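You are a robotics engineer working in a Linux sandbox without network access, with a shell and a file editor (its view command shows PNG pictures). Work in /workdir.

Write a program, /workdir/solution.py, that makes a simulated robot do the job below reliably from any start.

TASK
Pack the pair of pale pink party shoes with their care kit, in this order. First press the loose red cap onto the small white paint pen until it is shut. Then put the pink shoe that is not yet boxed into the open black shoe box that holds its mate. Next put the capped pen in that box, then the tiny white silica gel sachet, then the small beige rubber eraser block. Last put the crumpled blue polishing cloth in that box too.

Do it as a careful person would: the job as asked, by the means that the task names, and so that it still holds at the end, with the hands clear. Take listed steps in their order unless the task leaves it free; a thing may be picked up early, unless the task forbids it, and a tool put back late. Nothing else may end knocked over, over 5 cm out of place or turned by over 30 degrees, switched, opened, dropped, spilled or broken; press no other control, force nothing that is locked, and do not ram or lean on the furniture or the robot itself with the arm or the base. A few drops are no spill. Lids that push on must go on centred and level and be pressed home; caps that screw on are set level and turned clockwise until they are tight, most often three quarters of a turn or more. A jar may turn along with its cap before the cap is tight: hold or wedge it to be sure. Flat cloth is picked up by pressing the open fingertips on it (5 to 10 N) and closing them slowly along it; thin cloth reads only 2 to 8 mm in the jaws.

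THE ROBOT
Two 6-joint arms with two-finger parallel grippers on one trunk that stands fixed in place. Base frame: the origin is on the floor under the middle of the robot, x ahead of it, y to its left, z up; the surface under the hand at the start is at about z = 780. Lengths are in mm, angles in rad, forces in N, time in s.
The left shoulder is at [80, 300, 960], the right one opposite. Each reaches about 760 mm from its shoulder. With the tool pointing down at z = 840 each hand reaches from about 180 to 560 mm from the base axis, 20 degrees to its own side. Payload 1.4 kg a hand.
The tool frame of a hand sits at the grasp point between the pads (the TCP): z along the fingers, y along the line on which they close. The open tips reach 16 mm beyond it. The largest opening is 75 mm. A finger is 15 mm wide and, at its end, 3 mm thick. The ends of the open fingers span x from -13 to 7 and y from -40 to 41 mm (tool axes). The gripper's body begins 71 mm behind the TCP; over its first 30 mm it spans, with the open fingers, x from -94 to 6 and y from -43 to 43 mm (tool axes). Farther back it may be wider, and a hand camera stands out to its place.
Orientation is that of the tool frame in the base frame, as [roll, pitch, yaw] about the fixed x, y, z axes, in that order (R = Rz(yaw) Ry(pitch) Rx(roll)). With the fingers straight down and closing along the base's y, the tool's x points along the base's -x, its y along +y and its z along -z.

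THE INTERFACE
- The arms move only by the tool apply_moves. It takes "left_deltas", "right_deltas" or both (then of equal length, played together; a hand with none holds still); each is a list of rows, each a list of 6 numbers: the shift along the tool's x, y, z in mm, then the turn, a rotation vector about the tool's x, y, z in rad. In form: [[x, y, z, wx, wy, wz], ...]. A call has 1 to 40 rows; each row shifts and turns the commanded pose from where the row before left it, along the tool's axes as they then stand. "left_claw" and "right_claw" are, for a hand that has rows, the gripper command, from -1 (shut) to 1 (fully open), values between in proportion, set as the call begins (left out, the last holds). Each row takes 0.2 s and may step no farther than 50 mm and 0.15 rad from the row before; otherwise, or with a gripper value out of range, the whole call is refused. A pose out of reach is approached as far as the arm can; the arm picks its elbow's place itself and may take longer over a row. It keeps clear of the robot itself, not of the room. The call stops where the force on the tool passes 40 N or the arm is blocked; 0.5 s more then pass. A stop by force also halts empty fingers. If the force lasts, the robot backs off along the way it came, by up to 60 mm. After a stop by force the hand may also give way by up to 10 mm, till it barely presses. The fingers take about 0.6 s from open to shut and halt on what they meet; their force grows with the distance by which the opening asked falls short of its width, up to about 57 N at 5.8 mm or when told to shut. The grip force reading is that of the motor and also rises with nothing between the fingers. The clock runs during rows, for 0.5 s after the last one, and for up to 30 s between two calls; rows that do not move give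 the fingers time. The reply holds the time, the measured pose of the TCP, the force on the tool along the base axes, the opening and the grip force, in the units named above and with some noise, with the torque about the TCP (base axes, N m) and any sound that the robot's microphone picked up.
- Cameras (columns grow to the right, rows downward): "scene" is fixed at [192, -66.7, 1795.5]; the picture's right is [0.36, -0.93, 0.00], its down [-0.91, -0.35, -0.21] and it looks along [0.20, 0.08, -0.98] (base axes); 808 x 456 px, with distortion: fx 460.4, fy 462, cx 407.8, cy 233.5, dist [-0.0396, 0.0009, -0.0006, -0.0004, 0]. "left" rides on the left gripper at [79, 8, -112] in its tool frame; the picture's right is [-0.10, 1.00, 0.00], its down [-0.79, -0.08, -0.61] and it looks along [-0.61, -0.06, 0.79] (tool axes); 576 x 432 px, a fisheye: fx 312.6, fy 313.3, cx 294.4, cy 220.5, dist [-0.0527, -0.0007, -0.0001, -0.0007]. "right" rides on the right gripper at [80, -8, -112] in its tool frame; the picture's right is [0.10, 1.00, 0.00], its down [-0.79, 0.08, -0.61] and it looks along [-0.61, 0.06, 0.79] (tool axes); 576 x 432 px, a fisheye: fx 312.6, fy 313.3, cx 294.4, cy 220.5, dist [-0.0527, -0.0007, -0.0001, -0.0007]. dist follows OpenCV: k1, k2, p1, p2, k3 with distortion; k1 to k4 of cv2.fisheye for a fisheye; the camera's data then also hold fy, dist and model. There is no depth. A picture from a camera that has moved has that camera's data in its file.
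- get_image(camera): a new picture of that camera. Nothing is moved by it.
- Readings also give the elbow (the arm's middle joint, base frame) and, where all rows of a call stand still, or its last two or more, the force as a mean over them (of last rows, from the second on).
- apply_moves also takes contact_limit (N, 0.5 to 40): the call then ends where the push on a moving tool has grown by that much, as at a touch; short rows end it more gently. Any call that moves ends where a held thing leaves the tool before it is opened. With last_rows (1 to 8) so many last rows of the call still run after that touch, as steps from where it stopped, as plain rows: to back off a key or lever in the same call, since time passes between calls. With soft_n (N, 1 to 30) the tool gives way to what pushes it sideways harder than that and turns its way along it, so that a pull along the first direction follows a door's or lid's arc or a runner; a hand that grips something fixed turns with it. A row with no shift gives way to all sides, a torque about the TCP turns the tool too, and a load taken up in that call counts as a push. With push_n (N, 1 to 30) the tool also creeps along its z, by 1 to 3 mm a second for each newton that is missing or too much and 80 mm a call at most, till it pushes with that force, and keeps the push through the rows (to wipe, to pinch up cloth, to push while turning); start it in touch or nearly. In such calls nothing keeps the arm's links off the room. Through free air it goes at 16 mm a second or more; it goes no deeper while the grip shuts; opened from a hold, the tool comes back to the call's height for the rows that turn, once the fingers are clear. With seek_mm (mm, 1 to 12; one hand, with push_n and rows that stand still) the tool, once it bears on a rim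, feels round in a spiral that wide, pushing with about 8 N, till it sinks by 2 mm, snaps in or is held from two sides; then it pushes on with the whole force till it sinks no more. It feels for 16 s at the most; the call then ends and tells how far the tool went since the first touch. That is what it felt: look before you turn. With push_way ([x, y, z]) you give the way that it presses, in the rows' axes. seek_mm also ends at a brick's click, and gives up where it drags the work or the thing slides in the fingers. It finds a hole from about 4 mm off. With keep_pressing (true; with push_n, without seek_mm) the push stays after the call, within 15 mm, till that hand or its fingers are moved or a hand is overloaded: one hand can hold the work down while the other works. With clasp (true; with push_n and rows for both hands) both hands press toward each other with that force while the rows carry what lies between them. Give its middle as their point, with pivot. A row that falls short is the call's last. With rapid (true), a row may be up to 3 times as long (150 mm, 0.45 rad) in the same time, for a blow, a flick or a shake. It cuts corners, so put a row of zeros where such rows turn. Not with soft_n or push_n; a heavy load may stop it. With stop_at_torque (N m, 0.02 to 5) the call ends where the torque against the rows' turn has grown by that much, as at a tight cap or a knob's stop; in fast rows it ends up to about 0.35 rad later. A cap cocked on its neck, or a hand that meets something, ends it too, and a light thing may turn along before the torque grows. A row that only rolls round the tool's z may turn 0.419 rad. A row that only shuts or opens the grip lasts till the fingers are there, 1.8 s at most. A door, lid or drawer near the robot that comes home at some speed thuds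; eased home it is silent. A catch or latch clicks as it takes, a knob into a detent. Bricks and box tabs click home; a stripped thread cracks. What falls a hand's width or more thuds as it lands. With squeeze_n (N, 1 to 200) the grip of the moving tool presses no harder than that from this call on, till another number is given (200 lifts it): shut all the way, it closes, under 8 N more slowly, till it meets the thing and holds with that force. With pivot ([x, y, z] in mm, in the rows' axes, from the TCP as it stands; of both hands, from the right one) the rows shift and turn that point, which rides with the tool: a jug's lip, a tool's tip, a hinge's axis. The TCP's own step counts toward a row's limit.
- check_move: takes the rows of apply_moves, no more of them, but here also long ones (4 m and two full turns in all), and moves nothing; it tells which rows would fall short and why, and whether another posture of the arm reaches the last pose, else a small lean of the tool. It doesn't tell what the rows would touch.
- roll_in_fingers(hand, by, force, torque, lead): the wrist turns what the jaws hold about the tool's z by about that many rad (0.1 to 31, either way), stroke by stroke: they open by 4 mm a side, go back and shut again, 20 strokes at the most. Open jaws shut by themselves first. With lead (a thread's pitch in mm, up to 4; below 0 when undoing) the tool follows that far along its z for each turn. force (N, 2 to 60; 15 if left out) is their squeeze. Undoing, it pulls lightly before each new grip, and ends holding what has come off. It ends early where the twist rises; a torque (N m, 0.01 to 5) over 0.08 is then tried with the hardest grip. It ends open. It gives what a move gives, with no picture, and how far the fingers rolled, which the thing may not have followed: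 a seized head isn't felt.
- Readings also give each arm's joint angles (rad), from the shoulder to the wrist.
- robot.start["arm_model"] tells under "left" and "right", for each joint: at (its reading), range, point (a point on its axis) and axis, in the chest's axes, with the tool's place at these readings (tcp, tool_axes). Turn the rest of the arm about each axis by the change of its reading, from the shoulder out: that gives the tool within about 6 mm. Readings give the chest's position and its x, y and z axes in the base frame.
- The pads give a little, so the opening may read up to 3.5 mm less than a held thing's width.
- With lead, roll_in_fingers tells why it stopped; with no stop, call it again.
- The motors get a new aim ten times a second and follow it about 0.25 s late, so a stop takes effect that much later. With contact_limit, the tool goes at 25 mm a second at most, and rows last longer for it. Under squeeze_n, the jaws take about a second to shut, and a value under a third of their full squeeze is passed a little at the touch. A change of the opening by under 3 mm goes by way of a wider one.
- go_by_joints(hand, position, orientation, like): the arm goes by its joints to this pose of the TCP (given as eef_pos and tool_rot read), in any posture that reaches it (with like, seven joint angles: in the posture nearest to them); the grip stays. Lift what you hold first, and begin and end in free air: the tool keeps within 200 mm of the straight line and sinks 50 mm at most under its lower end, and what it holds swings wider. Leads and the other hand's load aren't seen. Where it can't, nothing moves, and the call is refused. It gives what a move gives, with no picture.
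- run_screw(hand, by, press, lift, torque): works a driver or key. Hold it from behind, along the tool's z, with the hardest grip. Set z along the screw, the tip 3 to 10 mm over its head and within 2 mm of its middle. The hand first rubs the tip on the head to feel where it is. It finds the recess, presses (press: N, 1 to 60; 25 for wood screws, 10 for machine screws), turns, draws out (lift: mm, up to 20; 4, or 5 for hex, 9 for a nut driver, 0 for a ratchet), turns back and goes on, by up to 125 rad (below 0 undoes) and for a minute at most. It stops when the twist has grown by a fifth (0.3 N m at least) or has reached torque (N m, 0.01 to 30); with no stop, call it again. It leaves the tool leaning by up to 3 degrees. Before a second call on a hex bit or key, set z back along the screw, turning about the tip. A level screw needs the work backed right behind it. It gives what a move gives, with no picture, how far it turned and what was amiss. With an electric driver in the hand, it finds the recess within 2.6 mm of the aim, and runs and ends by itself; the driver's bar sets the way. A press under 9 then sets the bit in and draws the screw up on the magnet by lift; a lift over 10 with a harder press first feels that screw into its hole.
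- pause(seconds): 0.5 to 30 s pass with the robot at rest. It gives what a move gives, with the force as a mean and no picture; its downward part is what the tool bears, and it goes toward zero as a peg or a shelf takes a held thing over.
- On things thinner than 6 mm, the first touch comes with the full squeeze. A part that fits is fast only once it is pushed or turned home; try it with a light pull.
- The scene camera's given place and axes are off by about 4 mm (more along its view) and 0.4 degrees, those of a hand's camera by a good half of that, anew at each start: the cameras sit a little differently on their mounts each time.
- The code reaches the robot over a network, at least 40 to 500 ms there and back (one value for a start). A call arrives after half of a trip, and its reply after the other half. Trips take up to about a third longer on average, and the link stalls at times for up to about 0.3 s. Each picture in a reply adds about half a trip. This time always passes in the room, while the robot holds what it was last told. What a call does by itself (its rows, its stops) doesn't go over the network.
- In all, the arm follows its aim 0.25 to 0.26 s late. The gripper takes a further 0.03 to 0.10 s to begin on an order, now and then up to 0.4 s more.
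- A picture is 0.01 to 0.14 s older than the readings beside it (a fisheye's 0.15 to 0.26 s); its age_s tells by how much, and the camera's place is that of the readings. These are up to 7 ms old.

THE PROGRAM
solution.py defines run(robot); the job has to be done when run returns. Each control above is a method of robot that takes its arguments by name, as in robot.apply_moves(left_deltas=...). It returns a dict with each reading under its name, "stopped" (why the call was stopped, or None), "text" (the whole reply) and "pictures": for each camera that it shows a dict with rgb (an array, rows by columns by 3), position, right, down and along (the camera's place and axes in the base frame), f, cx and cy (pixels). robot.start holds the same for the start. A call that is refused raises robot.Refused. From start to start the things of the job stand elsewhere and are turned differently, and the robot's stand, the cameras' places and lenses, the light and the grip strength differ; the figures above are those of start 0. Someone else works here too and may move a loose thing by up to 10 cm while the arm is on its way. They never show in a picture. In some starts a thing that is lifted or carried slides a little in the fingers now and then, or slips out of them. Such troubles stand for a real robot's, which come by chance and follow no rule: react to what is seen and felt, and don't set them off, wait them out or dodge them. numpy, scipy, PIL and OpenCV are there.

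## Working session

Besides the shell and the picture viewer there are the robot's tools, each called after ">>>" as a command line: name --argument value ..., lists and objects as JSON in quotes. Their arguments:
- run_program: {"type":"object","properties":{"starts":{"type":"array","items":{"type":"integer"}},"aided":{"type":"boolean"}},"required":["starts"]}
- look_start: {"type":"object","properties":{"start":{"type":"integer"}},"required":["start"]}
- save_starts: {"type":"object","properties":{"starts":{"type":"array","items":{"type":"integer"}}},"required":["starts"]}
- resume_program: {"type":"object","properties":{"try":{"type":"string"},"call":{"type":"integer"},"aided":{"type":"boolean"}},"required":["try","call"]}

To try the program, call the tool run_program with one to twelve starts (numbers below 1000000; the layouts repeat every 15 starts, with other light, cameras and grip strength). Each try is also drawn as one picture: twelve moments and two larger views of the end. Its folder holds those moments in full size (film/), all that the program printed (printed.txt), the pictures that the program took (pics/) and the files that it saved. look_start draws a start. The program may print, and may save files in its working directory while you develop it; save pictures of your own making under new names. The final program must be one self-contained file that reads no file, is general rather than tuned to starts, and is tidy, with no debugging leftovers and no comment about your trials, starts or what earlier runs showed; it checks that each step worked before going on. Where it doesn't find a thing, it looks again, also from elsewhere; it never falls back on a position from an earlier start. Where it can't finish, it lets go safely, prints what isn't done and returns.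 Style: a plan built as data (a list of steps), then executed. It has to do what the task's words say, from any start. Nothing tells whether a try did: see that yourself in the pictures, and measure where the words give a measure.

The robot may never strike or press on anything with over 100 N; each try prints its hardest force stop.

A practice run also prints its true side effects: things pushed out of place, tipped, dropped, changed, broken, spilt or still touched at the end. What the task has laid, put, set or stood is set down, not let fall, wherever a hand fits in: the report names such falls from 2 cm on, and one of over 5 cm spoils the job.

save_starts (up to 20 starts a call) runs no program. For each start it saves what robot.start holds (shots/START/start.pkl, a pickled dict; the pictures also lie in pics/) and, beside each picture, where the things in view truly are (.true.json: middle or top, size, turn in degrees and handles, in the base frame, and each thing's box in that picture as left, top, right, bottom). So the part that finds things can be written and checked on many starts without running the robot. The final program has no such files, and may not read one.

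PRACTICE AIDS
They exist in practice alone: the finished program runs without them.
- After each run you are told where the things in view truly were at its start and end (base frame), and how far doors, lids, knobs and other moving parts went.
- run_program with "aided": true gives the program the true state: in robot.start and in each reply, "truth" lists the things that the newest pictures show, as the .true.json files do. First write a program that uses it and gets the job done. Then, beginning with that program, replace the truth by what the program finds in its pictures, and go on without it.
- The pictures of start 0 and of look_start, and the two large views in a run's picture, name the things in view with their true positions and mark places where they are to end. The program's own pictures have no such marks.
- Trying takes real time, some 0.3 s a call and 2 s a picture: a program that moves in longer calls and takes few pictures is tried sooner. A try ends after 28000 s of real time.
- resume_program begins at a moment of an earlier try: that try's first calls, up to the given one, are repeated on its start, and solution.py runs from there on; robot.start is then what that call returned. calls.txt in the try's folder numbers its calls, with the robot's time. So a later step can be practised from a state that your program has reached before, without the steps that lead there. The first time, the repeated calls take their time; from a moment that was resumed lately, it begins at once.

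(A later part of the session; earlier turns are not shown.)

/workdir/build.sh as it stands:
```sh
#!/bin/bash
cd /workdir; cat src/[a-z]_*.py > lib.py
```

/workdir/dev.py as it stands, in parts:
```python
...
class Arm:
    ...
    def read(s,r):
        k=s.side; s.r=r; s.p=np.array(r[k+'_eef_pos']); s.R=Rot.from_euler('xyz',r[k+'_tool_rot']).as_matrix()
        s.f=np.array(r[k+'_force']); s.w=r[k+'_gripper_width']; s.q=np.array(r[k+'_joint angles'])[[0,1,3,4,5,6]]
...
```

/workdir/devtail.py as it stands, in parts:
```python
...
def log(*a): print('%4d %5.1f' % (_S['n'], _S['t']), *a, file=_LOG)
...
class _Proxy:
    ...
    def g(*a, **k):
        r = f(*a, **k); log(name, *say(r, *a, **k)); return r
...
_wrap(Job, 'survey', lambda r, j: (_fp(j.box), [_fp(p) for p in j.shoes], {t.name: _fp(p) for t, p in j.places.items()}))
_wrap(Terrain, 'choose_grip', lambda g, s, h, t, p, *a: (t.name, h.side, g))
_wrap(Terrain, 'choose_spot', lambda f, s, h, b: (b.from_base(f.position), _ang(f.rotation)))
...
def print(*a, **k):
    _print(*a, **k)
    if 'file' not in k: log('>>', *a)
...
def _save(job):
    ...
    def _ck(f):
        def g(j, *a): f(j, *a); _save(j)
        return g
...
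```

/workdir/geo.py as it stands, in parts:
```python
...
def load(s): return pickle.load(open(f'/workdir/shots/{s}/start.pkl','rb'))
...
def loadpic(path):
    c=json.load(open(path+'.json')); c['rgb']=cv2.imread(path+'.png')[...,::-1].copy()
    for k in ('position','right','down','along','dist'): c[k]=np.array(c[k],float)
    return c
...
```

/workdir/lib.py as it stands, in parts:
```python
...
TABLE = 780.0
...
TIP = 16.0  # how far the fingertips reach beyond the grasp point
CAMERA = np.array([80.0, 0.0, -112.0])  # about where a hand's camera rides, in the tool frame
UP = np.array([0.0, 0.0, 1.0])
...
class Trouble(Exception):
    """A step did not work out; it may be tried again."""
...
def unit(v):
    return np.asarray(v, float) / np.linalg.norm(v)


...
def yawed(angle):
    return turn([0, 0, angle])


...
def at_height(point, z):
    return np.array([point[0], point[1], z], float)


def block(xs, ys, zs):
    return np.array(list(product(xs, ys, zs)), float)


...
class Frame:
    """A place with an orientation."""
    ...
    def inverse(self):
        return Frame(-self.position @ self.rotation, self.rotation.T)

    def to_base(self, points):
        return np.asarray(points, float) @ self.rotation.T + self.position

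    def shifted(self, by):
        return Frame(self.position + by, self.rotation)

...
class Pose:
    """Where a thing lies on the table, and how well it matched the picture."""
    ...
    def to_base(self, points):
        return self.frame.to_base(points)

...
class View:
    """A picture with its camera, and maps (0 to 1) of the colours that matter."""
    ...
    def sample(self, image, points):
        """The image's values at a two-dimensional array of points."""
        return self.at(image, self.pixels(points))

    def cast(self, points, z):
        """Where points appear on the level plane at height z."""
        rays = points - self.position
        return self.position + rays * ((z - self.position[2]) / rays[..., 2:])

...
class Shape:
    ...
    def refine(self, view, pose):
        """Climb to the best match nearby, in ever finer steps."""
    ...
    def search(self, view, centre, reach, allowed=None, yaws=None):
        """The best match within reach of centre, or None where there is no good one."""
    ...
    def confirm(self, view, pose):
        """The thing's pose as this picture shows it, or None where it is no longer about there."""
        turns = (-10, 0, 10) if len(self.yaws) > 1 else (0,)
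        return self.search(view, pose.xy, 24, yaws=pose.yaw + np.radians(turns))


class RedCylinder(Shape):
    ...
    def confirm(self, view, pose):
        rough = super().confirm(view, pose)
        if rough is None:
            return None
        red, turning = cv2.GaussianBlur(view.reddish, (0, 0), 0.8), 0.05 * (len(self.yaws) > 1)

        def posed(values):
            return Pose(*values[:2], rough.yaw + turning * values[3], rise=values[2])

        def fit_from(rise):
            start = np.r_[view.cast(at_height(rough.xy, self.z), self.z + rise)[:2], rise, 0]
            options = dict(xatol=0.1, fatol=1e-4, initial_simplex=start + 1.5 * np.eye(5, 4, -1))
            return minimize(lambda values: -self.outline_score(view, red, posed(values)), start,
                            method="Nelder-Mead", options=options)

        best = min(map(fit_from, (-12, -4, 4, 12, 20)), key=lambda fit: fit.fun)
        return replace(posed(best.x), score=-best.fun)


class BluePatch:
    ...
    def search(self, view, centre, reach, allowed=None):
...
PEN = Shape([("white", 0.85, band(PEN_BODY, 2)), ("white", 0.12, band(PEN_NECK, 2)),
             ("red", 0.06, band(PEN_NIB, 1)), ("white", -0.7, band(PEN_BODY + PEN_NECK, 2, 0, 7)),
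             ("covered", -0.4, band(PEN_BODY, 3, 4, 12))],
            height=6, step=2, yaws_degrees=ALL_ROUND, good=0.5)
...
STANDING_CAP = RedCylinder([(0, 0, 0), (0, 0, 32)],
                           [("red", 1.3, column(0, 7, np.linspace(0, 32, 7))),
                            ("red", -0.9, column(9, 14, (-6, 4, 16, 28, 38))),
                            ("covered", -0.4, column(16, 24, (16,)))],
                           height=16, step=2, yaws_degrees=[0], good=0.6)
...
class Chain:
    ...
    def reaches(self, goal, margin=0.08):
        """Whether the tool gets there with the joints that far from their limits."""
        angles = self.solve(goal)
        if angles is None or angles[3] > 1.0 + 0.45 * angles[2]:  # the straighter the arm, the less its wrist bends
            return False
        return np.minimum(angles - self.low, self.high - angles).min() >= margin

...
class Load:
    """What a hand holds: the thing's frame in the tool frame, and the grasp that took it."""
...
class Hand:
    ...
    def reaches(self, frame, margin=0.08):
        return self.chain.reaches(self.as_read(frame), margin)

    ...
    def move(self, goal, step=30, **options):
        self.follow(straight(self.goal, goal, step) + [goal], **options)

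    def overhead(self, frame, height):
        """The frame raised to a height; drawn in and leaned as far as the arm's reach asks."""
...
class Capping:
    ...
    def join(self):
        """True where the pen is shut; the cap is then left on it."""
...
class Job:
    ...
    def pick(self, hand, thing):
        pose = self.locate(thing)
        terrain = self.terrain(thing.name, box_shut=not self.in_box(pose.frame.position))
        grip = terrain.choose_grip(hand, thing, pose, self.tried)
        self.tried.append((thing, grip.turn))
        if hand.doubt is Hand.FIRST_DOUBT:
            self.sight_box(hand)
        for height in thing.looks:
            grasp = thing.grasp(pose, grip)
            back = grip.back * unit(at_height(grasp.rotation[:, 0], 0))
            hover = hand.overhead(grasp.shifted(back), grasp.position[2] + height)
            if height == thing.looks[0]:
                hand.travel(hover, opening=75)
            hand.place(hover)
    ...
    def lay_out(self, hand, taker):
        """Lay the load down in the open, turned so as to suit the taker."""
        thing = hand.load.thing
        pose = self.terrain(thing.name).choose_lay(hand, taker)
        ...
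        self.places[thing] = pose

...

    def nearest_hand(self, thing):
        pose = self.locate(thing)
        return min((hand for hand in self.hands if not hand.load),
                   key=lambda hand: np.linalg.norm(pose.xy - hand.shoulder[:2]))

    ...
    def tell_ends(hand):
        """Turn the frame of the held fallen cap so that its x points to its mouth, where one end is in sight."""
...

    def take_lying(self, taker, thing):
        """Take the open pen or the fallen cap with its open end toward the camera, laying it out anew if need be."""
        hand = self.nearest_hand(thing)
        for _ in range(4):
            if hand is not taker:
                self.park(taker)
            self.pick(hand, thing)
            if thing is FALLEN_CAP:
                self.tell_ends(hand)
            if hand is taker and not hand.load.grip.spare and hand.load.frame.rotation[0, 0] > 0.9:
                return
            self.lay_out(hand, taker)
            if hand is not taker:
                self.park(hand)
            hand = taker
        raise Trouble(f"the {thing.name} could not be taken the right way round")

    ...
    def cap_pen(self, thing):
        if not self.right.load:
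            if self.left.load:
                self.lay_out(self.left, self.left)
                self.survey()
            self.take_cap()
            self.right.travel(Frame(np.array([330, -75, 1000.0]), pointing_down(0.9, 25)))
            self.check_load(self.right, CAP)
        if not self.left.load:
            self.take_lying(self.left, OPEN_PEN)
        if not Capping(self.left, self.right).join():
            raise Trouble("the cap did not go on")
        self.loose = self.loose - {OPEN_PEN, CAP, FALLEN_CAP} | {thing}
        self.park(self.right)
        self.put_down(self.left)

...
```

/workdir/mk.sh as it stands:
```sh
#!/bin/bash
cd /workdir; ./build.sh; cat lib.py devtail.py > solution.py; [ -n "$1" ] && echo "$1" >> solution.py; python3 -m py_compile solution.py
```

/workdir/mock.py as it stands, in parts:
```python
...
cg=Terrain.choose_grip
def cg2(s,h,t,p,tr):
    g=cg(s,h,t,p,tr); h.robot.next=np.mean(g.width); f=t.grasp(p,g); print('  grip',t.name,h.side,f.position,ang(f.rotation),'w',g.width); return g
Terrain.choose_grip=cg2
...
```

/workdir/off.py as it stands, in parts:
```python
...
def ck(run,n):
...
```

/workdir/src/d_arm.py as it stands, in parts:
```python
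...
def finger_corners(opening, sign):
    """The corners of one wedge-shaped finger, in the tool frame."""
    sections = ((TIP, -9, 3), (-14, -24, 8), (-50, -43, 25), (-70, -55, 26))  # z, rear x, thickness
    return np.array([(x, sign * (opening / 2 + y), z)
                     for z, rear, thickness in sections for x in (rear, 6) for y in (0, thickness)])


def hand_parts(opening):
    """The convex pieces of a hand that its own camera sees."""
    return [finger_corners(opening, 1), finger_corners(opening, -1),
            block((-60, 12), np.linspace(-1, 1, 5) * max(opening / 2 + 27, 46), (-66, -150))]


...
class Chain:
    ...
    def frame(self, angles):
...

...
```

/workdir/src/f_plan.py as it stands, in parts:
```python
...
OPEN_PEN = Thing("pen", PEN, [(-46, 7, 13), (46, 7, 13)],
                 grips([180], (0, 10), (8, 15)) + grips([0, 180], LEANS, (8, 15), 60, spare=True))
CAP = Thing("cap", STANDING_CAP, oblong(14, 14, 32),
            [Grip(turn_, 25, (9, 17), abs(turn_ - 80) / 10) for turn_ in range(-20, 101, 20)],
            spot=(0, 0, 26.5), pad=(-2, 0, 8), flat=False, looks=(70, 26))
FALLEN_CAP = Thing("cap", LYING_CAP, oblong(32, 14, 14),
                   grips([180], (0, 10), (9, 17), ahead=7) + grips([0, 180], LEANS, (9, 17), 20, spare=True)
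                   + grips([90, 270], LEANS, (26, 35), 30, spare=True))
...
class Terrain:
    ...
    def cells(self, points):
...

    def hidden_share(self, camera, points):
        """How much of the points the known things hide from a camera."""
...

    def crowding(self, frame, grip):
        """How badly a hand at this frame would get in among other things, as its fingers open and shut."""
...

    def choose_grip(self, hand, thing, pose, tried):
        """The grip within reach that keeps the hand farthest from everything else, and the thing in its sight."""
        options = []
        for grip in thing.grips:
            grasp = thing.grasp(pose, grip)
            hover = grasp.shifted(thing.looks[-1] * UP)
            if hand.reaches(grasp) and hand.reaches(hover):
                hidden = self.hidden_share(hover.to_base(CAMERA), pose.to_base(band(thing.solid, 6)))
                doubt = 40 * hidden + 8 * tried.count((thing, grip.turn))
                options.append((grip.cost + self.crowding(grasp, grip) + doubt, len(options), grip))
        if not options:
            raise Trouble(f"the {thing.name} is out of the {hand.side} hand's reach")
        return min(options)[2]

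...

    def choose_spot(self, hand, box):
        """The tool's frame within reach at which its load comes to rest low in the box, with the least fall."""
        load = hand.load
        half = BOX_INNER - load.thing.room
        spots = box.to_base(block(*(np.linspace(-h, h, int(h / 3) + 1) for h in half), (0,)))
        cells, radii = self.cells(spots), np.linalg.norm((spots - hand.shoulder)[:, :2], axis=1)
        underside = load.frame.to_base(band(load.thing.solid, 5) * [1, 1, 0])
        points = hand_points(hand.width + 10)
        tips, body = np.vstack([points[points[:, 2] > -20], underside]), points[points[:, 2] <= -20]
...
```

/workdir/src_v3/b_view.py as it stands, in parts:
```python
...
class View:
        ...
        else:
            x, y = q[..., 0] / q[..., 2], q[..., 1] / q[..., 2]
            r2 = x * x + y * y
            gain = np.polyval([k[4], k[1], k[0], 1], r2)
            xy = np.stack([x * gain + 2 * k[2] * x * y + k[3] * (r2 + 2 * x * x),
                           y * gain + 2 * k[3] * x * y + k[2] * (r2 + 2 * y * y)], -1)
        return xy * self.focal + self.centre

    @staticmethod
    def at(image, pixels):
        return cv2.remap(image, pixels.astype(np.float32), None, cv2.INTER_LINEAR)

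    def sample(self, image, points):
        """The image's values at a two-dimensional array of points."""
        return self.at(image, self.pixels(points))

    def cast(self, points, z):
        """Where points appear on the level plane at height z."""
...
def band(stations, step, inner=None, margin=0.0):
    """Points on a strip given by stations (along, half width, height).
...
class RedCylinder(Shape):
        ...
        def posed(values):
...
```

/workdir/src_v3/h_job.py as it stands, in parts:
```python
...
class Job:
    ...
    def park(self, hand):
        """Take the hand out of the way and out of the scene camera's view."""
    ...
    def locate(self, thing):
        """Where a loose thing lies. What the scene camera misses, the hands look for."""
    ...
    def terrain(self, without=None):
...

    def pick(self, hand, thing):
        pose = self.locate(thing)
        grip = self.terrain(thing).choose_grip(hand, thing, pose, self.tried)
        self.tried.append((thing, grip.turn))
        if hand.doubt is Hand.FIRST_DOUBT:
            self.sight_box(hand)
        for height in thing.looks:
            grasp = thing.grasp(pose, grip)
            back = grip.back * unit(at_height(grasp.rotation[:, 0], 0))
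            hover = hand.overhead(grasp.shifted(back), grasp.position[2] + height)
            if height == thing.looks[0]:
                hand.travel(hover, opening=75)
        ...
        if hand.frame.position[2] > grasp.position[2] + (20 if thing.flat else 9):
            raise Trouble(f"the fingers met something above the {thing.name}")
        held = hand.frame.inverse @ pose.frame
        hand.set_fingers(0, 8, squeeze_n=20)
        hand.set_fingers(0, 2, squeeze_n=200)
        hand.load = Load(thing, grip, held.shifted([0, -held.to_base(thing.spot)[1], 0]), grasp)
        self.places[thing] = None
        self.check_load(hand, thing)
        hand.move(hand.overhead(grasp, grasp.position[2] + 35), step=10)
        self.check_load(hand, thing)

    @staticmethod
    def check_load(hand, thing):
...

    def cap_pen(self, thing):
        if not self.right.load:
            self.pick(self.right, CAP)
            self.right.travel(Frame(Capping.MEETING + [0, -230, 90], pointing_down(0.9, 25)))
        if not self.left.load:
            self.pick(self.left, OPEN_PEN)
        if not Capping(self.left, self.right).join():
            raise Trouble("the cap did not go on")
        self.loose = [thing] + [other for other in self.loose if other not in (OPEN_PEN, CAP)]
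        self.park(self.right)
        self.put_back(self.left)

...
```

View /workdir/view/a.png

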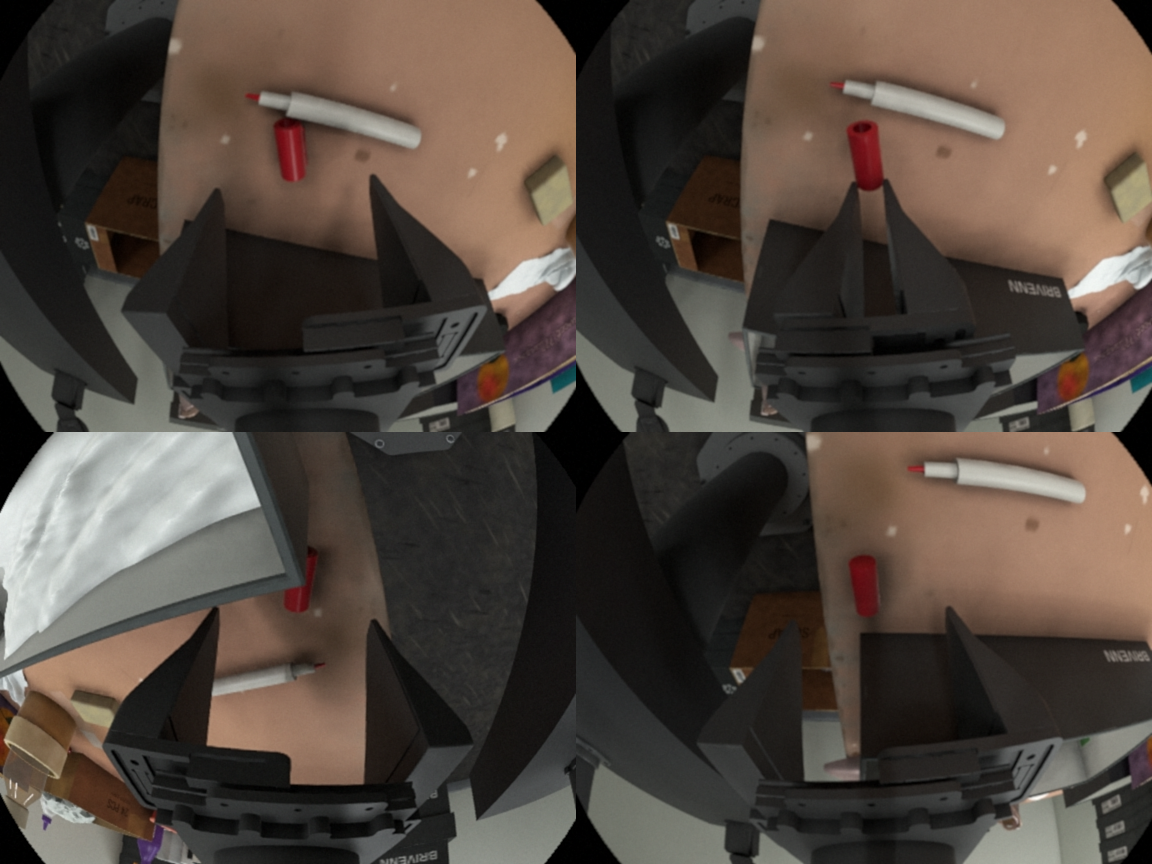

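```bash
cd /workdir; cat geo.py | head -30; cat > t22.py <<'EOF'
from off import *
import json
def vw(run,n):
    p=loadpic(f'runs/{run}/pics/{n}.png') ; return View(p)
for n in ('056_left','059_left','105_left'):
    v=vw('024_start39',n)
    best=[]
    for dz in range(-20,26,3):
        w=copy.copy(v); w.position=v.position-dz*UP
        p=PEN.search(w,np.array([339,186.]),40); 
        if p: best.append((dz,round(p.score,3)))
    print(n,v.position,best)
EOF
python3 t22.py; ls runs/022_start40/pics | tr '\n' ' '
```

```text
import numpy as np, cv2, pickle, json
def project(cam,P):
    P=np.asarray(P,float).reshape(-1,3)
    R=np.array([cam['right'],cam['down'],cam['along']],float)
    q=(P-np.array(cam['position']))@R.T
    d=cam['dist']
    x=q[:,0]/q[:,2]; y=q[:,1]/q[:,2]
    if cam['model']=='fisheye':
        r=np.hypot(q[:,0],q[:,1]); th=np.arctan2(r,q[:,2])
        thd=th*(1+d[0]*th**2+d[1]*th**4+d[2]*th**6+d[3]*th**8)
        s=thd/np.maximum(r,1e-9); xd=q[:,0]*s; yd=q[:,1]*s
    else:
        r2=x*x+y*y; k=1+d[0]*r2+d[1]*r2**2+d[4]*r2**3
        xd=x*k+2*d[2]*x*y+d[3]*(r2+2*x*x); yd=y*k+d[2]*(r2+2*y*y)+2*d[3]*x*y
    return np.stack([cam['f']*xd+cam['cx'],cam['fy']*yd+cam['cy']],1)
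def ortho(cam,x0,x1,y0,y1,z,res=1.0):
    xs=np.arange(x1,x0,-res); ys=np.arange(y1,y0,-res)
    X,Y=np.meshgrid(xs,ys,indexing='ij')
    uv=project(cam,np.stack([X,Y,np.full_like(X,z)],-1)).reshape(X.shape+(2,)).astype(np.float32)
    return cv2.remap(cam['rgb'],uv[...,0],uv[...,1],cv2.INTER_CUBIC)
def load(s): return pickle.load(open(f'/workdir/shots/{s}/start.pkl','rb'))
def truth(s,c='scene'): return {t['name']:t for t in json.load(open(f'/workdir/shots/{s}/pics/000_{c}.true.json'))['things']}
def loadpic(path):
    c=json.load(open(path+'.json')); c['rgb']=cv2.imread(path+'.png')[...,::-1].copy()
    for k in ('position','right','down','along','dist'): c[k]=np.array(c[k],float)
    return c
def corners(t):
    a=np.radians(t['yaw']); sx,sy,sz=t['size']; c=np.array(t['centre'])
    ex=np.array([np.cos(a),np.sin(a),0]); ey=np.array([-np.sin(a),np.cos(a),0])
    return np.array([c+i*sx/2*ex+j*sy/2*ey+[0,0,sz/2] for i,j in((1,1),(1,-1),(-1,-1),(-1,1))])
000_left.json 000_left.png 000_right.json 000_right.png 000_scene.json 000_scene.png 008_scene.json 008_scene.png 011_right.json 011_right.png 015_right.json 015_right.png 018_right.json 018_right.png 027_left.json 027_left.png 031_left.json 031_left.png 034_left.json 034_left.png 050_left.json 050_left.png 051_right.json 051_right.png 053_left.json 053_left.png 054_right.json 054_right.png 057_left.json 057_left.png 058_right.json 058_right.png 060_left.json 060_left.png 061_right.json 061_right.png 064_left.json 064_left.png 065_right.json 065_right.png 067_left.json 067_left.png 068_right.json 068_right.png 071_left.json 071_left.png 072_right.json 072_right.png 089_scene.json 089_scene.png 093_right.json 093_right.png 100_right.json 100_right.png 102_right.json 102_right.png 114_scene.json 114_scene.png 117_left.json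 117_left.png 120_left.json 120_left.png 130_left.json 130_left.png 133_left.json 133_left.png 144_scene.json 144_scene.png 147_left.json 147_left.png 149_left.json 149_left.png 161_left.json 161_left.png 163_left.json 163_left.png 175_scene.json 175_scene.png 178_left.json 178_left.png 180_left.json 180_left.png 190_left.json 190_left.png 193_left.json 193_left.png 203_scene.json 203_scene.png 206_right.json 206_right.png 216_right.json 216_right.png 218_right.json 218_right.png 230_scene.json 230_scene.png Traceback (most recent call last):
  File "/workdir/t22.py", line 6, in <module>
    v=vw('024_start39',n)
  File "/workdir/t22.py", line 4, in vw
    p=loadpic(f'runs/{run}/pics/{n}.png') ; return View(p)
  File "/workdir/geo.py", line 24, in loadpic
    c=json.load(open(path+'.json')); c['rgb']=cv2.imread(path+'.png')[...,::-1].copy()
                ~~~~^^^^^^^^^^^^^^
FileNotFoundError: [Errno 2] No such file or directory: 'runs/024_start39/pics/056_left.png.json'
```

```bash
cd /workdir; sed -i 's/{n}.png/{n}/' t22.py; python3 t22.py; python3 - <<'EOF'
from off import *
# draw the other hand's finger model in capping pictures
import json
a=loadpic('runs/022_start40/pics/050_left'); b=loadpic('runs/022_start40/pics/051_right')
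cv2.imwrite('view/a.png',cv2.resize(np.hstack([a['rgb'],b['rgb']])[...,::-1],None,fx=1.3,fy=1.3))
EOF
```

```text
056_left [297.4 247.  961.6] [(-20, 0.77), (-17, 0.817), (-14, 0.833), (-11, 0.845), (-8, 0.864), (-5, 0.884), (-2, 0.908), (1, 0.926), (4, 0.94), (7, 0.942), (10, 0.928), (13, 0.916), (16, 0.903), (19, 0.881), (22, 0.861), (25, 0.839)]
059_left [291.8 236.1 917.9] [(-20, 0.731), (-17, 0.749), (-14, 0.808), (-11, 0.827), (-8, 0.848), (-5, 0.867), (-2, 0.893), (1, 0.926), (4, 0.946), (7, 0.946), (10, 0.928), (13, 0.904), (16, 0.878), (19, 0.852), (22, 0.82), (25, 0.758)]
105_left [267.4 214.4 913.8] [(-20, 0.853), (-17, 0.865), (-14, 0.875), (-11, 0.835), (-8, 0.902), (-5, 0.928), (-2, 0.955), (1, 0.985), (4, 1.004), (7, 1.005), (10, 0.984), (13, 0.952), (16, 0.918), (19, 0.881), (22, 0.837), (25, 0.785)]
```

View /workdir/view/a.png

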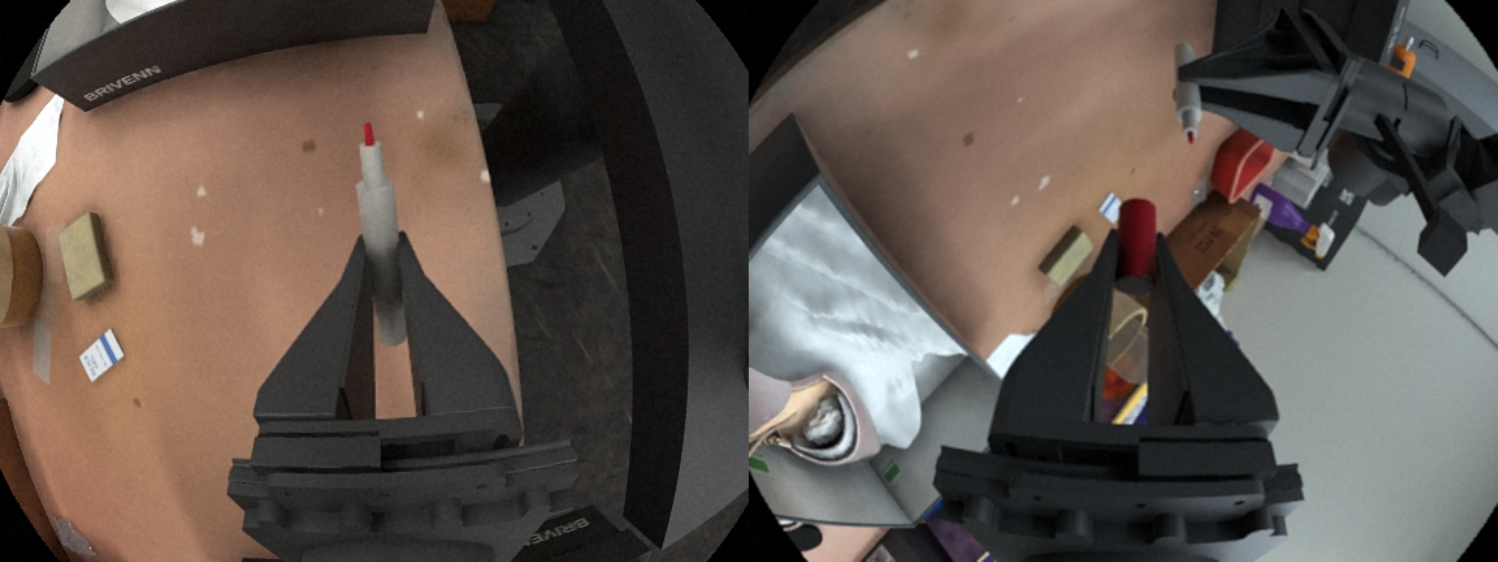

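```bash
cd /workdir; ./mk.sh "
RESUME=('022_start39',23)
def EXPERIMENT(job):
    L,R=job.left,job.right
    L.travel(Frame(np.array([400,110,1000.]),pointing_down(0)),opening=40); L.place(L.goal)
    R.travel(Frame(np.array([440,-20,1010.]),pointing_down(np.pi/2,45)),opening=75); R.place(R.goal)
    v=R.look(); pickle.dump((v._raw,L.reading.position,L.reading.rotation,L.width),open('side1.pkl','wb'))
    L.set_fingers(12); v=R.look(); pickle.dump((v._raw,L.reading.position,L.reading.rotation,L.width),open('side2.pkl','wb'))
"
```

```text
(no output)
```

>>> resume_program --try "022_start39" --call 23

```text
start 39: the program ran to its end; ended at 65 s after 7 calls; force stops 0; side effects: none; picture: runs/025_start39/film.png
truly, at the start (base frame, mm): paint pen middle [345.0, 188.0, 786.0], turned -88.0 degrees; right party shoe middle [344.0, -153.0, 834.0], turned 88.0 degrees; open shoe box top [411.0, -7.0, 783.0], turned -92.0 degrees; silica gel sachet middle [585.0, 283.0, 781.0], turned -39.0 degrees; crepe eraser middle [525.0, 199.0, 788.0], turned -23.0 degrees; polishing cloth middle [700.0, -157.0, 788.0], its own corners [[702.0, -78.0, 803.0], [617.0, -189.0, 781.0], [664.0, -202.0, 791.0], [763.0, -151.0, 799.0]], 94% lying open; shoe brush middle [372.0, -328.0, 796.0], turned 20.0 degrees; worn insole middle [398.0, -363.0, 790.0], its own corners [[316.0, -345.0, 793.0], [298.0, -389.0, 790.0], [489.0, -353.0, 791.0], [494.0, -335.0, 786.0]], 100% lying open; pink right shoe ankle chain middle [388.0, -185.0, 827.0], turned to 0.0 degrees (shut -70.0, open 70.0); short end of the ankle strap middle [445.0, -168.0, 866.0]; suede brush middle [464.0, -386.0, 790.0], turned 16.0 degrees; foam half insole middle [503.0, -246.0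, 784.0], its own corners [[454.0, -213.0, 784.0], [434.0, -250.0, 784.0], [555.0, -281.0, 784.0], [569.0, -243.0, 784.0]], 100% lying open; ankle strap middle [412.0, -133.0, 841.0]; pen cap middle [310.0, 171.0, 796.0], turned -90.0 degrees; hollow toe form middle [291.0, -151.0, 801.0], turned 88.0 degrees; shoe box lid middle [382.0, -514.0, 850.0], turned -95.0 degrees
truly, at the end (base frame, mm): paint pen middle [339.0, 186.0, 786.0], turned 93.0 degrees; right party shoe middle [344.0, -153.0, 834.0], turned 88.0 degrees; open shoe box top [411.0, -7.0, 783.0], turned -92.0 degrees; silica gel sachet middle [585.0, 283.0, 781.0], turned -39.0 degrees; crepe eraser middle [525.0, 199.0, 788.0], turned -23.0 degrees; polishing cloth middle [700.0, -157.0, 788.0], its own corners [[702.0, -78.0, 803.0], [617.0, -189.0, 781.0], [664.0, -202.0, 791.0], [763.0, -151.0, 799.0]], 94% lying open; short end of the ankle strap middle [306.0, -19.0, 870.0]; ankle strap middle [336.0, -59.0, 847.0]; pink left shoe ankle chain middle [355.0, -69.0, 831.0], turned to 0.0 degrees (shut -70.0, open 70.0); ankle strap middle [412.0, -133.0, 841.0]; left party shoe middle [403.0, -45.0, 838.0], turned -97.0 degrees; shoe box middle [411.0, -7.0, 822.0], turned -92.0 degrees; short end of the ankle strap middle [445.0, -168.0, 866.0]; hollow toe form middle [457.0, -51.0, 806.0], turned -97.0 degrees; tissue plug middle [435.0, -48.0, 799.0]; tissue paper middle [391.0, -3.0, 794.0], its own corners [[277.0, 78.0, 811.0], [274.0, -83.0, 784.0], [537.0, -90.0, 784.0], [448.0, 75.0, 843.0]], 94% lying open
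truly, parts that move: pink right shoe ankle chain turns from -70 (shut) to 70 (open) degrees: 0 at the start, 0 to 0 on the way, 0 at the end; pink left shoe ankle chain turns from -70 (shut) to 70 (open) degrees: 0 at the start, 0 to 0 on the way, 0 at the end
```

```bash
cd /workdir; cat > t23.py <<'EOF'
from off import *
ims=[]
for n in (1,2):
    raw,p,R,w=pickle.load(open(f'runs/025_start39/side{n}.pkl','rb')); v=View(raw); f=Frame(p,R)
    xs=np.arange(-130,130,.4); zs=np.arange(-200,40,.4); X,Z=np.meshgrid(xs,zs)
    y=-(w/2+2) if (f.to_base([0,-1,0])[1]<p[1]) else w/2+2
    im=v.sample(np.asarray(raw['rgb'],np.float32),f.to_base(np.stack([X,np.full_like(X,y),Z],-1)))
    im=(255*(im/255)**0.6).astype(np.uint8).copy()
    P=lambda x,z:(int((x+130)/.4),int((z+200)/.4))
    pts=[(6,16),(-9,16),(-24,-14),(-43,-50),(-55,-70),(-94,-71),(-94,-101),(6,-101)]
    cv2.polylines(im,[np.array([P(*q) for q in pts])],True,(0,255,0),1)
    ims.append(im)
cv2.imwrite('view/a.png',np.hstack(ims)[...,::-1])
EOF
python3 t23.py
```

```text
(no output)
```

View /workdir/view/a.png

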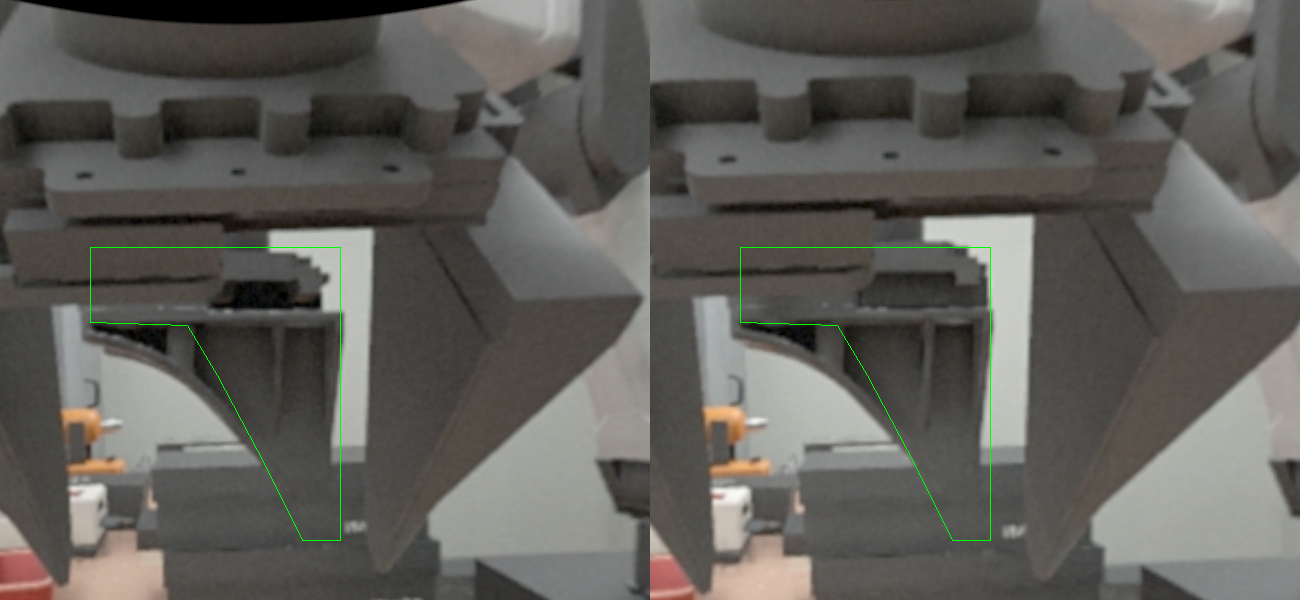

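```bash
cd /workdir; python3 - <<'EOF'
def sub(path, old, new, count=1):
    s=open(path).read(); assert s.count(old)>=1, (path, old); open(path,'w').write(s.replace(old,new,count))
sub('src/d_arm.py','''    """The corners of one wedge-shaped finger, in the tool frame."""
    sections = ((TIP, -9, 3), (-14, -24, 8), (-50, -43, 25), (-70, -55, 26))  # z, rear x, thickness
''','''    """The corners of one finger's sections (z, rear x, thickness), in the tool frame."""
    sections = ((TIP, -9, 3), (-14, -24, 8), (-35, -42, 18), (-50, -57, 25), (-59, -76, 26), (-65, -95, 26))
''')
sub('src/d_arm.py','''    return [finger_corners(opening, 1), finger_corners(opening, -1),
            block((-60, 12), np.linspace(-1, 1, 5) * max(opening / 2 + 27, 46), (-66, -150))]''','''    fronts = [finger_corners(opening, sign).clip([-50, -99, -99]) for sign in (1, -1)]
    return fronts + [block((-60, 12), np.linspace(-1, 1, 5) * max(opening / 2 + 27, 46), (-66, -150))]''')
EOF
./build.sh; cat t17.py | head -40; cat > t24.py <<'EOF'
from off import *
import glob,os,re
for d in sorted(glob.glob('runs/02[12]_*')):
    fs=sorted(glob.glob(d+'/pics/*_right.png'))[2:4]
    L=open(d+'/log.txt').read(); pen=[float(x) for x in re.search(r'T pen \[(.*?)\]',L).group(1).split()[:2]]; out=[]
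    for f in fs:
        v=View(loadpic(f[:-4])); c=STANDING_CAP.search(v,np.array(pen)+[-35,-17],60)
        if c is None: out.append('nocap'); continue
        r=STANDING_CAP.confirm(v,c); best=[]
        p=PEN.search(v,np.array(pen),60)
        if p:
            for dz in range(-16,22,2):
                w=copy.copy(v); w.position=v.position-dz*UP
                q=Pose(*v.cast(at_height(p.xy,786),786+dz)[:2],p.yaw); best.append((PEN.refine(w,q).score,dz))
            s,z=np.array(best).T; wgt=np.maximum(s-s.max()+.03,0); out.append('cap %5.1f (%.2f) pen %5.1f (%.2f)'%(r.rise,r.score,(z*wgt).sum()/wgt.sum(),s.max()))
        else: out.append('cap %5.1f (%.2f) pen -'%(r.rise,r.score))
    print(d[5:],' | '.join(out))
EOF
python3 t24.py
```

```text
import glob,re,time
from off import *; from dbg import hview,show
f=lambda p: '   -   ' if p is None else '%.2f/%3.0f'%(p.score,p.rise)
def both(v,pose):
    t=time.time(); a=STANDING_CAP.confirm(v,pose); t=time.time()-t
    l=LYING_CAP.search(v,pose.xy,24); return f(a),f(l and LYING_CAP.confirm(v,l))
rows=[]
for lf in sorted(glob.glob('runs/02[12]_*/log.txt')):
    run=lf.split('/')[1]; L=open(lf).read().split('\n')
    cal=[l for l in L if 'calibrate r True' in l][0]; err=np.array(re.findall(r'-?\d+\.\d*',cal.split('] [',1)[1]),float); err[3:]=np.radians(err[3:])
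    h=ck(run,7).right; C=[l for l in L if ' confirm ' in l]; out=[]
    for p in sorted(glob.glob(f'runs/{run}/pics/*_right.png'))[1:8 if '39' in run else 6]:
        v=hview(p[:-4]); F=Frame(v.tcp,v.R)
        if v.tcp[2]>915 or len(out)==(6 if '39' in run else 2): continue
        v=v.carried(F,h.offset(F,err)); xy=re.findall(r'\((\d+) (\d+) ',C[len(out)])[-1]
        out.append(both(v,Pose(*map(float,xy))))
    print(run[9:],' | '.join(' '.join(o) for o in out))
021_start22 cap   1.4 (0.74) pen   1.7 (0.83) | cap   3.5 (0.73) pen   5.0 (0.76)
021_start23 cap  -7.2 (0.70) pen  -8.8 (0.85) | cap  -4.4 (0.71) pen  -5.0 (0.77)
021_start24 cap   6.7 (0.68) pen  15.1 (0.76) | cap   9.1 (0.68) pen  17.7 (0.69)
021_start25 cap   3.9 (0.60) pen  10.3 (0.80) | cap   6.2 (0.59) pen  14.7 (0.74)
021_start26 cap  -2.8 (0.71) pen  -8.1 (0.86) | cap  -1.3 (0.71) pen  -4.1 (0.78)
021_start27 cap   2.8 (0.73) pen   7.9 (0.80) | cap   4.7 (0.72) pen  11.4 (0.73)
021_start28 cap  -2.6 (0.64) pen   5.3 (0.80) | cap   0.7 (0.66) pen -
021_start29 cap   1.9 (0.73) pen   3.4 (0.82) | cap   4.1 (0.74) pen   7.7 (0.76)
021_start30 cap   4.6 (0.67) pen   6.5 (0.82) | cap   6.1 (0.66) pen  10.2 (0.77)
021_start31 cap   0.4 (0.69) pen  -7.6 (0.87) | cap  -0.0 (0.69) pen  -3.3 (0.81)
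021_start32 cap   2.0 (0.73) pen   4.3 (0.81) | cap   3.4 (0.72) pen   8.8 (0.73)
021_start36 cap   3.0 (0.70) pen   7.4 (0.84) | cap   4.8 (0.68) pen  10.3 (0.76)
022_start33 cap   0.9 (0.74) pen  -3.3 (0.84) | cap   1.7 (0.74) pen   2.8 (0.76)
022_start34 cap   2.1 (0.63) pen  14.4 (0.75) | cap   5.6 (0.65) pen  19.6 (0.69)
022_start35 cap   3.7 (0.71) pen   5.6 (0.82) | cap   4.8 (0.69) pen  10.4 (0.74)
022_start37 cap  -1.8 (0.73) pen   0.1 (0.82) | cap   1.0 (0.72) pen -
022_start38 cap  -3.6 (0.72) pen  -9.0 (0.85) | cap  -2.5 (0.72) pen  -4.6 (0.77)
022_start39 cap   3.6 (0.71) pen  11.5 (0.78) | cap   6.4 (0.72) pen  15.3 (0.70)
022_start40 cap   4.2 (0.62) pen   9.7 (0.80) | cap   5.9 (0.61) pen  14.1 (0.73)
022_start41 cap  -2.4 (0.68) pen  -8.4 (0.86) | cap  -1.7 (0.69) pen  -3.5 (0.77)
022_start42 cap   0.4 (0.68) pen   8.3 (0.79) | cap   4.6 (0.69) pen  12.1 (0.72)
022_start43 cap   2.4 (0.62) pen  10.2 (0.80) | cap   6.2 (0.62) pen  14.2 (0.74)
022_start44 cap   2.2 (0.72) pen   1.7 (0.84) | cap   2.8 (0.73) pen  16.4 (0.80)
022_start47 cap   1.6 (0.71) pen   6.6 (0.80) | cap   3.9 (0.71) pen  11.5 (0.72)
```

```bash
cd /workdir; python3 - <<'EOF'
def sub(path, old, new, count=1):
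    s=open(path).read(); assert s.count(old)>=1, (path, old); open(path,'w').write(s.replace(old,new,count))
s=open('src/f_plan.py').read()
a=s.index('    def choose_grip('); b=s.index('    def choose_spot(')
s=s[:a]+'''    def grip_cost(self, thing, pose, grip):
        """The less, the farther the hand keeps from everything else and the better it sees the thing."""
        grasp = thing.grasp(pose, grip)
        hidden = self.hidden_share(grasp.to_base(CAMERA) + thing.looks[-1] * UP, pose.to_base(band(thing.solid, 6)))
        return grip.cost + self.crowding(grasp, grip) + 40 * hidden

    def choose_grip(self, hands, thing, pose, tried):
        """The best hand and grip within reach. The first hand is preferred, and so are grips not yet tried."""
        options = [(self.grip_cost(thing, pose, grip) + 8 * tried.count((thing, grip.turn)) + 50 * rank, hand, grip)
                   for (rank, hand), grip in product(enumerate(hands), thing.grips)]
        for _, hand, grip in sorted(options, key=lambda option: option[0]):
            if all(hand.reaches(thing.grasp(pose, grip).shifted(height * UP)) for height in (0, thing.looks[-1])):
                return hand, grip
        raise Trouble(f"the {thing.name} is out of reach")

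    def choose_lay(self, hand, taker):
        """A pose on the bare table for the hand's load, in which the taker can take it by a proper grip."""
        load, options = hand.load, []
        room = cv2.distanceTransform(self.bare.astype(np.uint8), cv2.DIST_L2, 5).ravel() * self.CELL
        spots = self.plane[::5, ::5].reshape(-1, 3)
        radii = np.maximum(*(np.linalg.norm(spots - at_height(h.shoulder, TABLE), axis=1) for h in (hand, taker)))
        for spot, yaw in product(spots[(radii < 540) & (room[self.cells(spots)] > 24)], range(0, 360, 20)):
            pose = Pose(*spot[:2], np.radians(yaw))
            free = min(room[self.cells(pose.to_base(band(load.thing.solid, 6)))].min(), 60)
            laying = pose.frame @ load.frame.inverse
            cost = self.crowding(laying, load.grip) - 0.5 * free + 0.02 * np.linalg.norm(spot - hand.frame.position)
            options += [(cost + self.grip_cost(load.thing, pose, grip), pose, laying, load.thing.grasp(pose, grip))
                        for grip in load.thing.grips if free > 12 and not grip.spare]
        for _, pose, laying, taking in sorted(options, key=lambda option: option[0]):
            beyond = 12 * unit(at_height(taking.position - taker.shoulder, 0))
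            if hand.reaches(laying, 0.2) and taker.reaches(taking.shifted(beyond + 30 * UP), 0.25):
                return pose
        raise Trouble(f"there is no room to lay the {load.thing.name} down")

'''+s[b:]
open('src/f_plan.py','w').write(s)
sub('src/b_view.py','return replace(posed(best.x), score=-best.fun)','return replace(posed(best.x), score=-best.fun) if -best.fun > 0.45 else None')
sub('src/h_job.py','''    def pick(self, hand, thing):
        pose = self.locate(thing)''','''    def pick(self, thing, *hands):
        """Pick the thing up with one of these hands, by preference the first, and return that hand."""
        pose = self.locate(thing)''')
sub('src/h_job.py','''        grip = terrain.choose_grip(hand, thing, pose, self.tried)
        self.tried.append((thing, grip.turn))
''','''        hand, grip = terrain.choose_grip(hands, thing, pose, self.tried)
        self.tried.append((thing, grip.turn))
        for other in self.hands:
            if other is not hand and not other.load:
                self.park(other)
''')
sub('src/h_job.py','''        hand.move(hand.overhead(grasp, grasp.position[2] + 35), step=10)
        self.check_load(hand, thing)
''','''        hand.move(hand.overhead(grasp, grasp.position[2] + 35), step=10)
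        self.check_load(hand, thing)
        return hand
''')
s=open('src/h_job.py').read()
a=s.index('    def nearest_hand('); b=s.index('    @staticmethod\n    def tell_ends')
s=s[:a]+s[b:]
a=s.index('    def take_lying('); b=s.index('    def cap_pen(')
s=s[:a]+'''    def take_lying(self, thing, taker, *helpers):
        """Take the open pen or the fallen cap with its open end toward the camera, laying it out anew if need be."""
        for _ in range(4):
            hand = self.pick(thing, taker, *helpers)
            if thing is FALLEN_CAP:
                self.tell_ends(hand)
            if hand is taker and not hand.load.grip.spare and hand.load.frame.rotation[0, 0] > 0:
                return
            self.lay_out(hand, taker)
            helpers = ()
        raise Trouble(f"the {thing.name} could not be taken the right way round")

    def take_cap(self):
        """Take the cap with the right hand, whether it still stands or has fallen over."""
        forms = sorted(self.loose & {CAP, FALLEN_CAP}, key=lambda cap: (not self.places.get(cap), cap is not CAP))
        self.loose.add(FALLEN_CAP)
        for cap in forms:
            with contextlib.suppress(Unseen):
                return self.pick(cap, self.right) if cap is CAP else self.take_lying(cap, self.right, self.left)
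        raise Trouble("the cap is not where it was seen")

'''+s[b:]
open('src/h_job.py','w').write(s)
sub('src/h_job.py','self.take_lying(self.left, OPEN_PEN)','self.take_lying(OPEN_PEN, self.left)')
sub('src/h_job.py','''        hand = self.nearest_hand(thing)
        self.pick(hand, thing)
        return hand
''','''        pose = self.locate(thing)
        return self.pick(thing, *sorted(self.hands, key=lambda hand: np.linalg.norm(pose.xy - hand.shoulder[:2])))
''')
sub('devtail.py',"lambda g, s, h, t, p, *a: (t.name, h.side, g))","lambda g, s, h, t, p, *a: (t.name, g[0].side, 'cost %.0f' % s.grip_cost(t, p, g[1]), g[1]))")
sub('devtail.py',"def g(j, *a): f(j, *a); _save(j)","def g(j, *a): r = f(j, *a); _save(j); return r")
sub('mock.py',"g=cg(s,h,t,p,tr); h.robot","h,g=cg(s,h,t,p,tr); h.robot"); sub('mock.py',"'w',g.width); return g","'w',g.width,'cost %.0f'%s.grip_cost(t,p,g)); return h,g")
EOF
./build.sh; cat > t19.py <<'EOF'
from off import *
import time,glob
fp=lambda p:'(%d %d %d)'%(p.x,p.y,np.degrees(p.yaw))
for run in ('022_start39','021_start27','021_start30','021_start32','022_start35','022_start33','022_start41'):
    j=ck(run,7); j.loose=set(j.loose); c=j.places[CAP]; print(run,fp(j.box))
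    for p in (Pose(c.x+15,c.y-12,1.96),Pose(c.x,c.y-10,0.3),Pose(410,j.box.y+97,0),Pose(400,280,1)):
        T=j.terrain('cap',True); h,g=T.choose_grip((j.right,j.left),FALLEN_CAP,p,[]); f=FALLEN_CAP.grasp(p,g); out=[]
        for flip in (0,np.pi):
            h.load=Load(FALLEN_CAP,g,f.inverse@p.frame@Frame(np.zeros(3),yawed(flip)),f); t=time.time()
            try:
                q=T.choose_lay(h,j.right); g2=T.choose_grip((j.right,),FALLEN_CAP,q,[])[1]; out.append(fp(q)+' G(%d %d) %.0f %.1fs'%(g2.turn,g2.lean,T.grip_cost(FALLEN_CAP,q,g2),time.time()-t))
            except Trouble as e: out.append(str(e))
        h.load=None
        print('  ',fp(p),h.side,g.turn,g.lean,g.spare,'%.0f'%T.grip_cost(FALLEN_CAP,p,g),out)
EOF
python3 t19.py
```

```text
022_start39 (413 -5 -1)
   (330 162 112) left 180 10 False 16 ['(290 140 239) G(180 10) 2 0.5s', '(290 140 280) G(180 10) 18 0.7s']
   (315 164 17) right 0 14 True 54 ['(310 -240 280) G(180 0) 2 2.5s', '(330 -260 220) G(180 0) 0 1.9s']
   (410 92 0) left 270 38 True 320 ['(290 140 340) G(180 0) 3 0.5s', '(290 140 220) G(180 10) 10 0.6s']
   (400 280 57) left 180 0 False 0 ['(290 140 239) G(180 10) 2 0.4s', '(290 140 340) G(180 0) 3 0.6s']
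021_start27 (408 -51 -1)
   (326 116 112) right 0 14 True 43 ['(290 -320 59) G(180 0) 1 2.4s', '(310 -300 200) G(180 0) 0 2.2s']
   (311 118 17) right 0 14 True 54 ['(290 -320 59) G(180 0) 1 3.0s', '(310 -300 200) G(180 0) 0 2.3s']
   (410 45 0) left 270 38 True 307 ['(370 100 340) G(180 0) 3 0.3s', '(350 100 200) G(180 10) 6 0.5s']
   (400 280 57) left 180 0 False 0 ['(290 100 239) G(180 10) 2 0.5s', '(370 100 340) G(180 0) 3 0.6s']
021_start30 (411 -7 -1)
   (327 159 112) left 180 10 False 9 ['(290 140 239) G(180 10) 2 0.4s', '(290 140 340) G(180 0) 3 0.4s']
   (312 161 17) right 0 14 True 52 ['(290 -280 260) G(180 0) 0 2.6s', '(330 -280 220) G(180 0) 2 2.2s']
   (410 89 0) left 270 38 True 340 ['(290 140 340) G(180 0) 3 0.3s', '(290 140 200) G(180 10) 8 0.4s']
   (400 280 57) left 180 0 False 0 ['(290 140 239) G(180 10) 2 0.4s', '(290 140 340) G(180 0) 3 0.5s']
021_start32 (461 -62 -1)
   (376 105 112) right 0 14 True 29 ['(350 -340 59) G(180 0) 4 2.0s', '(370 -320 200) G(180 0) 0 1.8s']
   (361 107 17) right 90 14 True 54 ['(370 -320 239) G(180 10) 3 1.8s', '(370 -320 160) G(180 10) 15 1.8s']
   (410 34 0) left 270 38 True 377 ['(330 80 320) G(180 0) 0 0.7s', '(370 80 200) G(180 10) 13 0.9s']
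   (400 280 57) left 180 0 False 0 ['(330 80 239) G(180 10) 2 0.9s', '(330 100 340) G(180 0) 3 1.1s']
022_start35 (413 -1 -1)
   (328 166 112) left 180 10 False 16 ['(290 140 239) G(180 10) 2 0.5s', '(290 140 280) G(180 10) 30 0.8s']
   (313 168 17) right 0 22 True 55 ['(290 -280 280) G(180 0) 5 2.5s', '(310 -280 220) G(180 0) 4 2.4s']
   (410 95 0) left 270 38 True 331 ['(290 140 340) G(180 0) 12 0.6s', '(290 140 220) G(180 10) 13 0.5s']
   (400 280 57) left 180 0 False 0 ['(290 140 239) G(180 10) 2 0.6s', '(290 140 220) G(180 10) 13 1.0s']
022_start33 (410 -60 -1)
   (327 106 112) right 0 6 True 32 ['(290 -340 239) G(180 0) 0 2.0s', '(310 -340 220) G(180 0) 1 2.0s']
   (312 108 17) right 0 14 True 54 ['(290 -320 59) G(180 0) 0 2.0s', '(310 -340 220) G(180 0) 1 2.4s']
   (410 36 0) left 270 38 True 292 ['(370 80 340) G(180 0) 12 1.0s', '(290 80 220) G(180 0) 3 1.2s']
   (400 280 57) left 180 0 False 0 ['(290 80 239) G(180 0) 0 1.2s', '(370 100 340) G(180 0) 14 1.2s']
022_start41 (411 -56 -1)
   (326 112 112) right 0 14 True 44 ['(290 -320 59) G(180 0) 0 2.5s', '(310 -320 200) G(180 0) 1 2.4s']
   (311 114 17) right 0 14 True 54 ['(290 -320 59) G(180 0) 0 2.3s', '(310 -320 200) G(180 0) 1 2.3s']
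   (410 40 0) left 270 38 True 320 ['(290 100 320) G(180 0) 3 0.3s', '(290 100 180) G(180 0) 4 0.2s']
   (400 280 57) left 180 0 False 0 ['(290 80 239) G(180 0) 0 0.2s', '(290 100 340) G(180 0) 3 0.4s']
```

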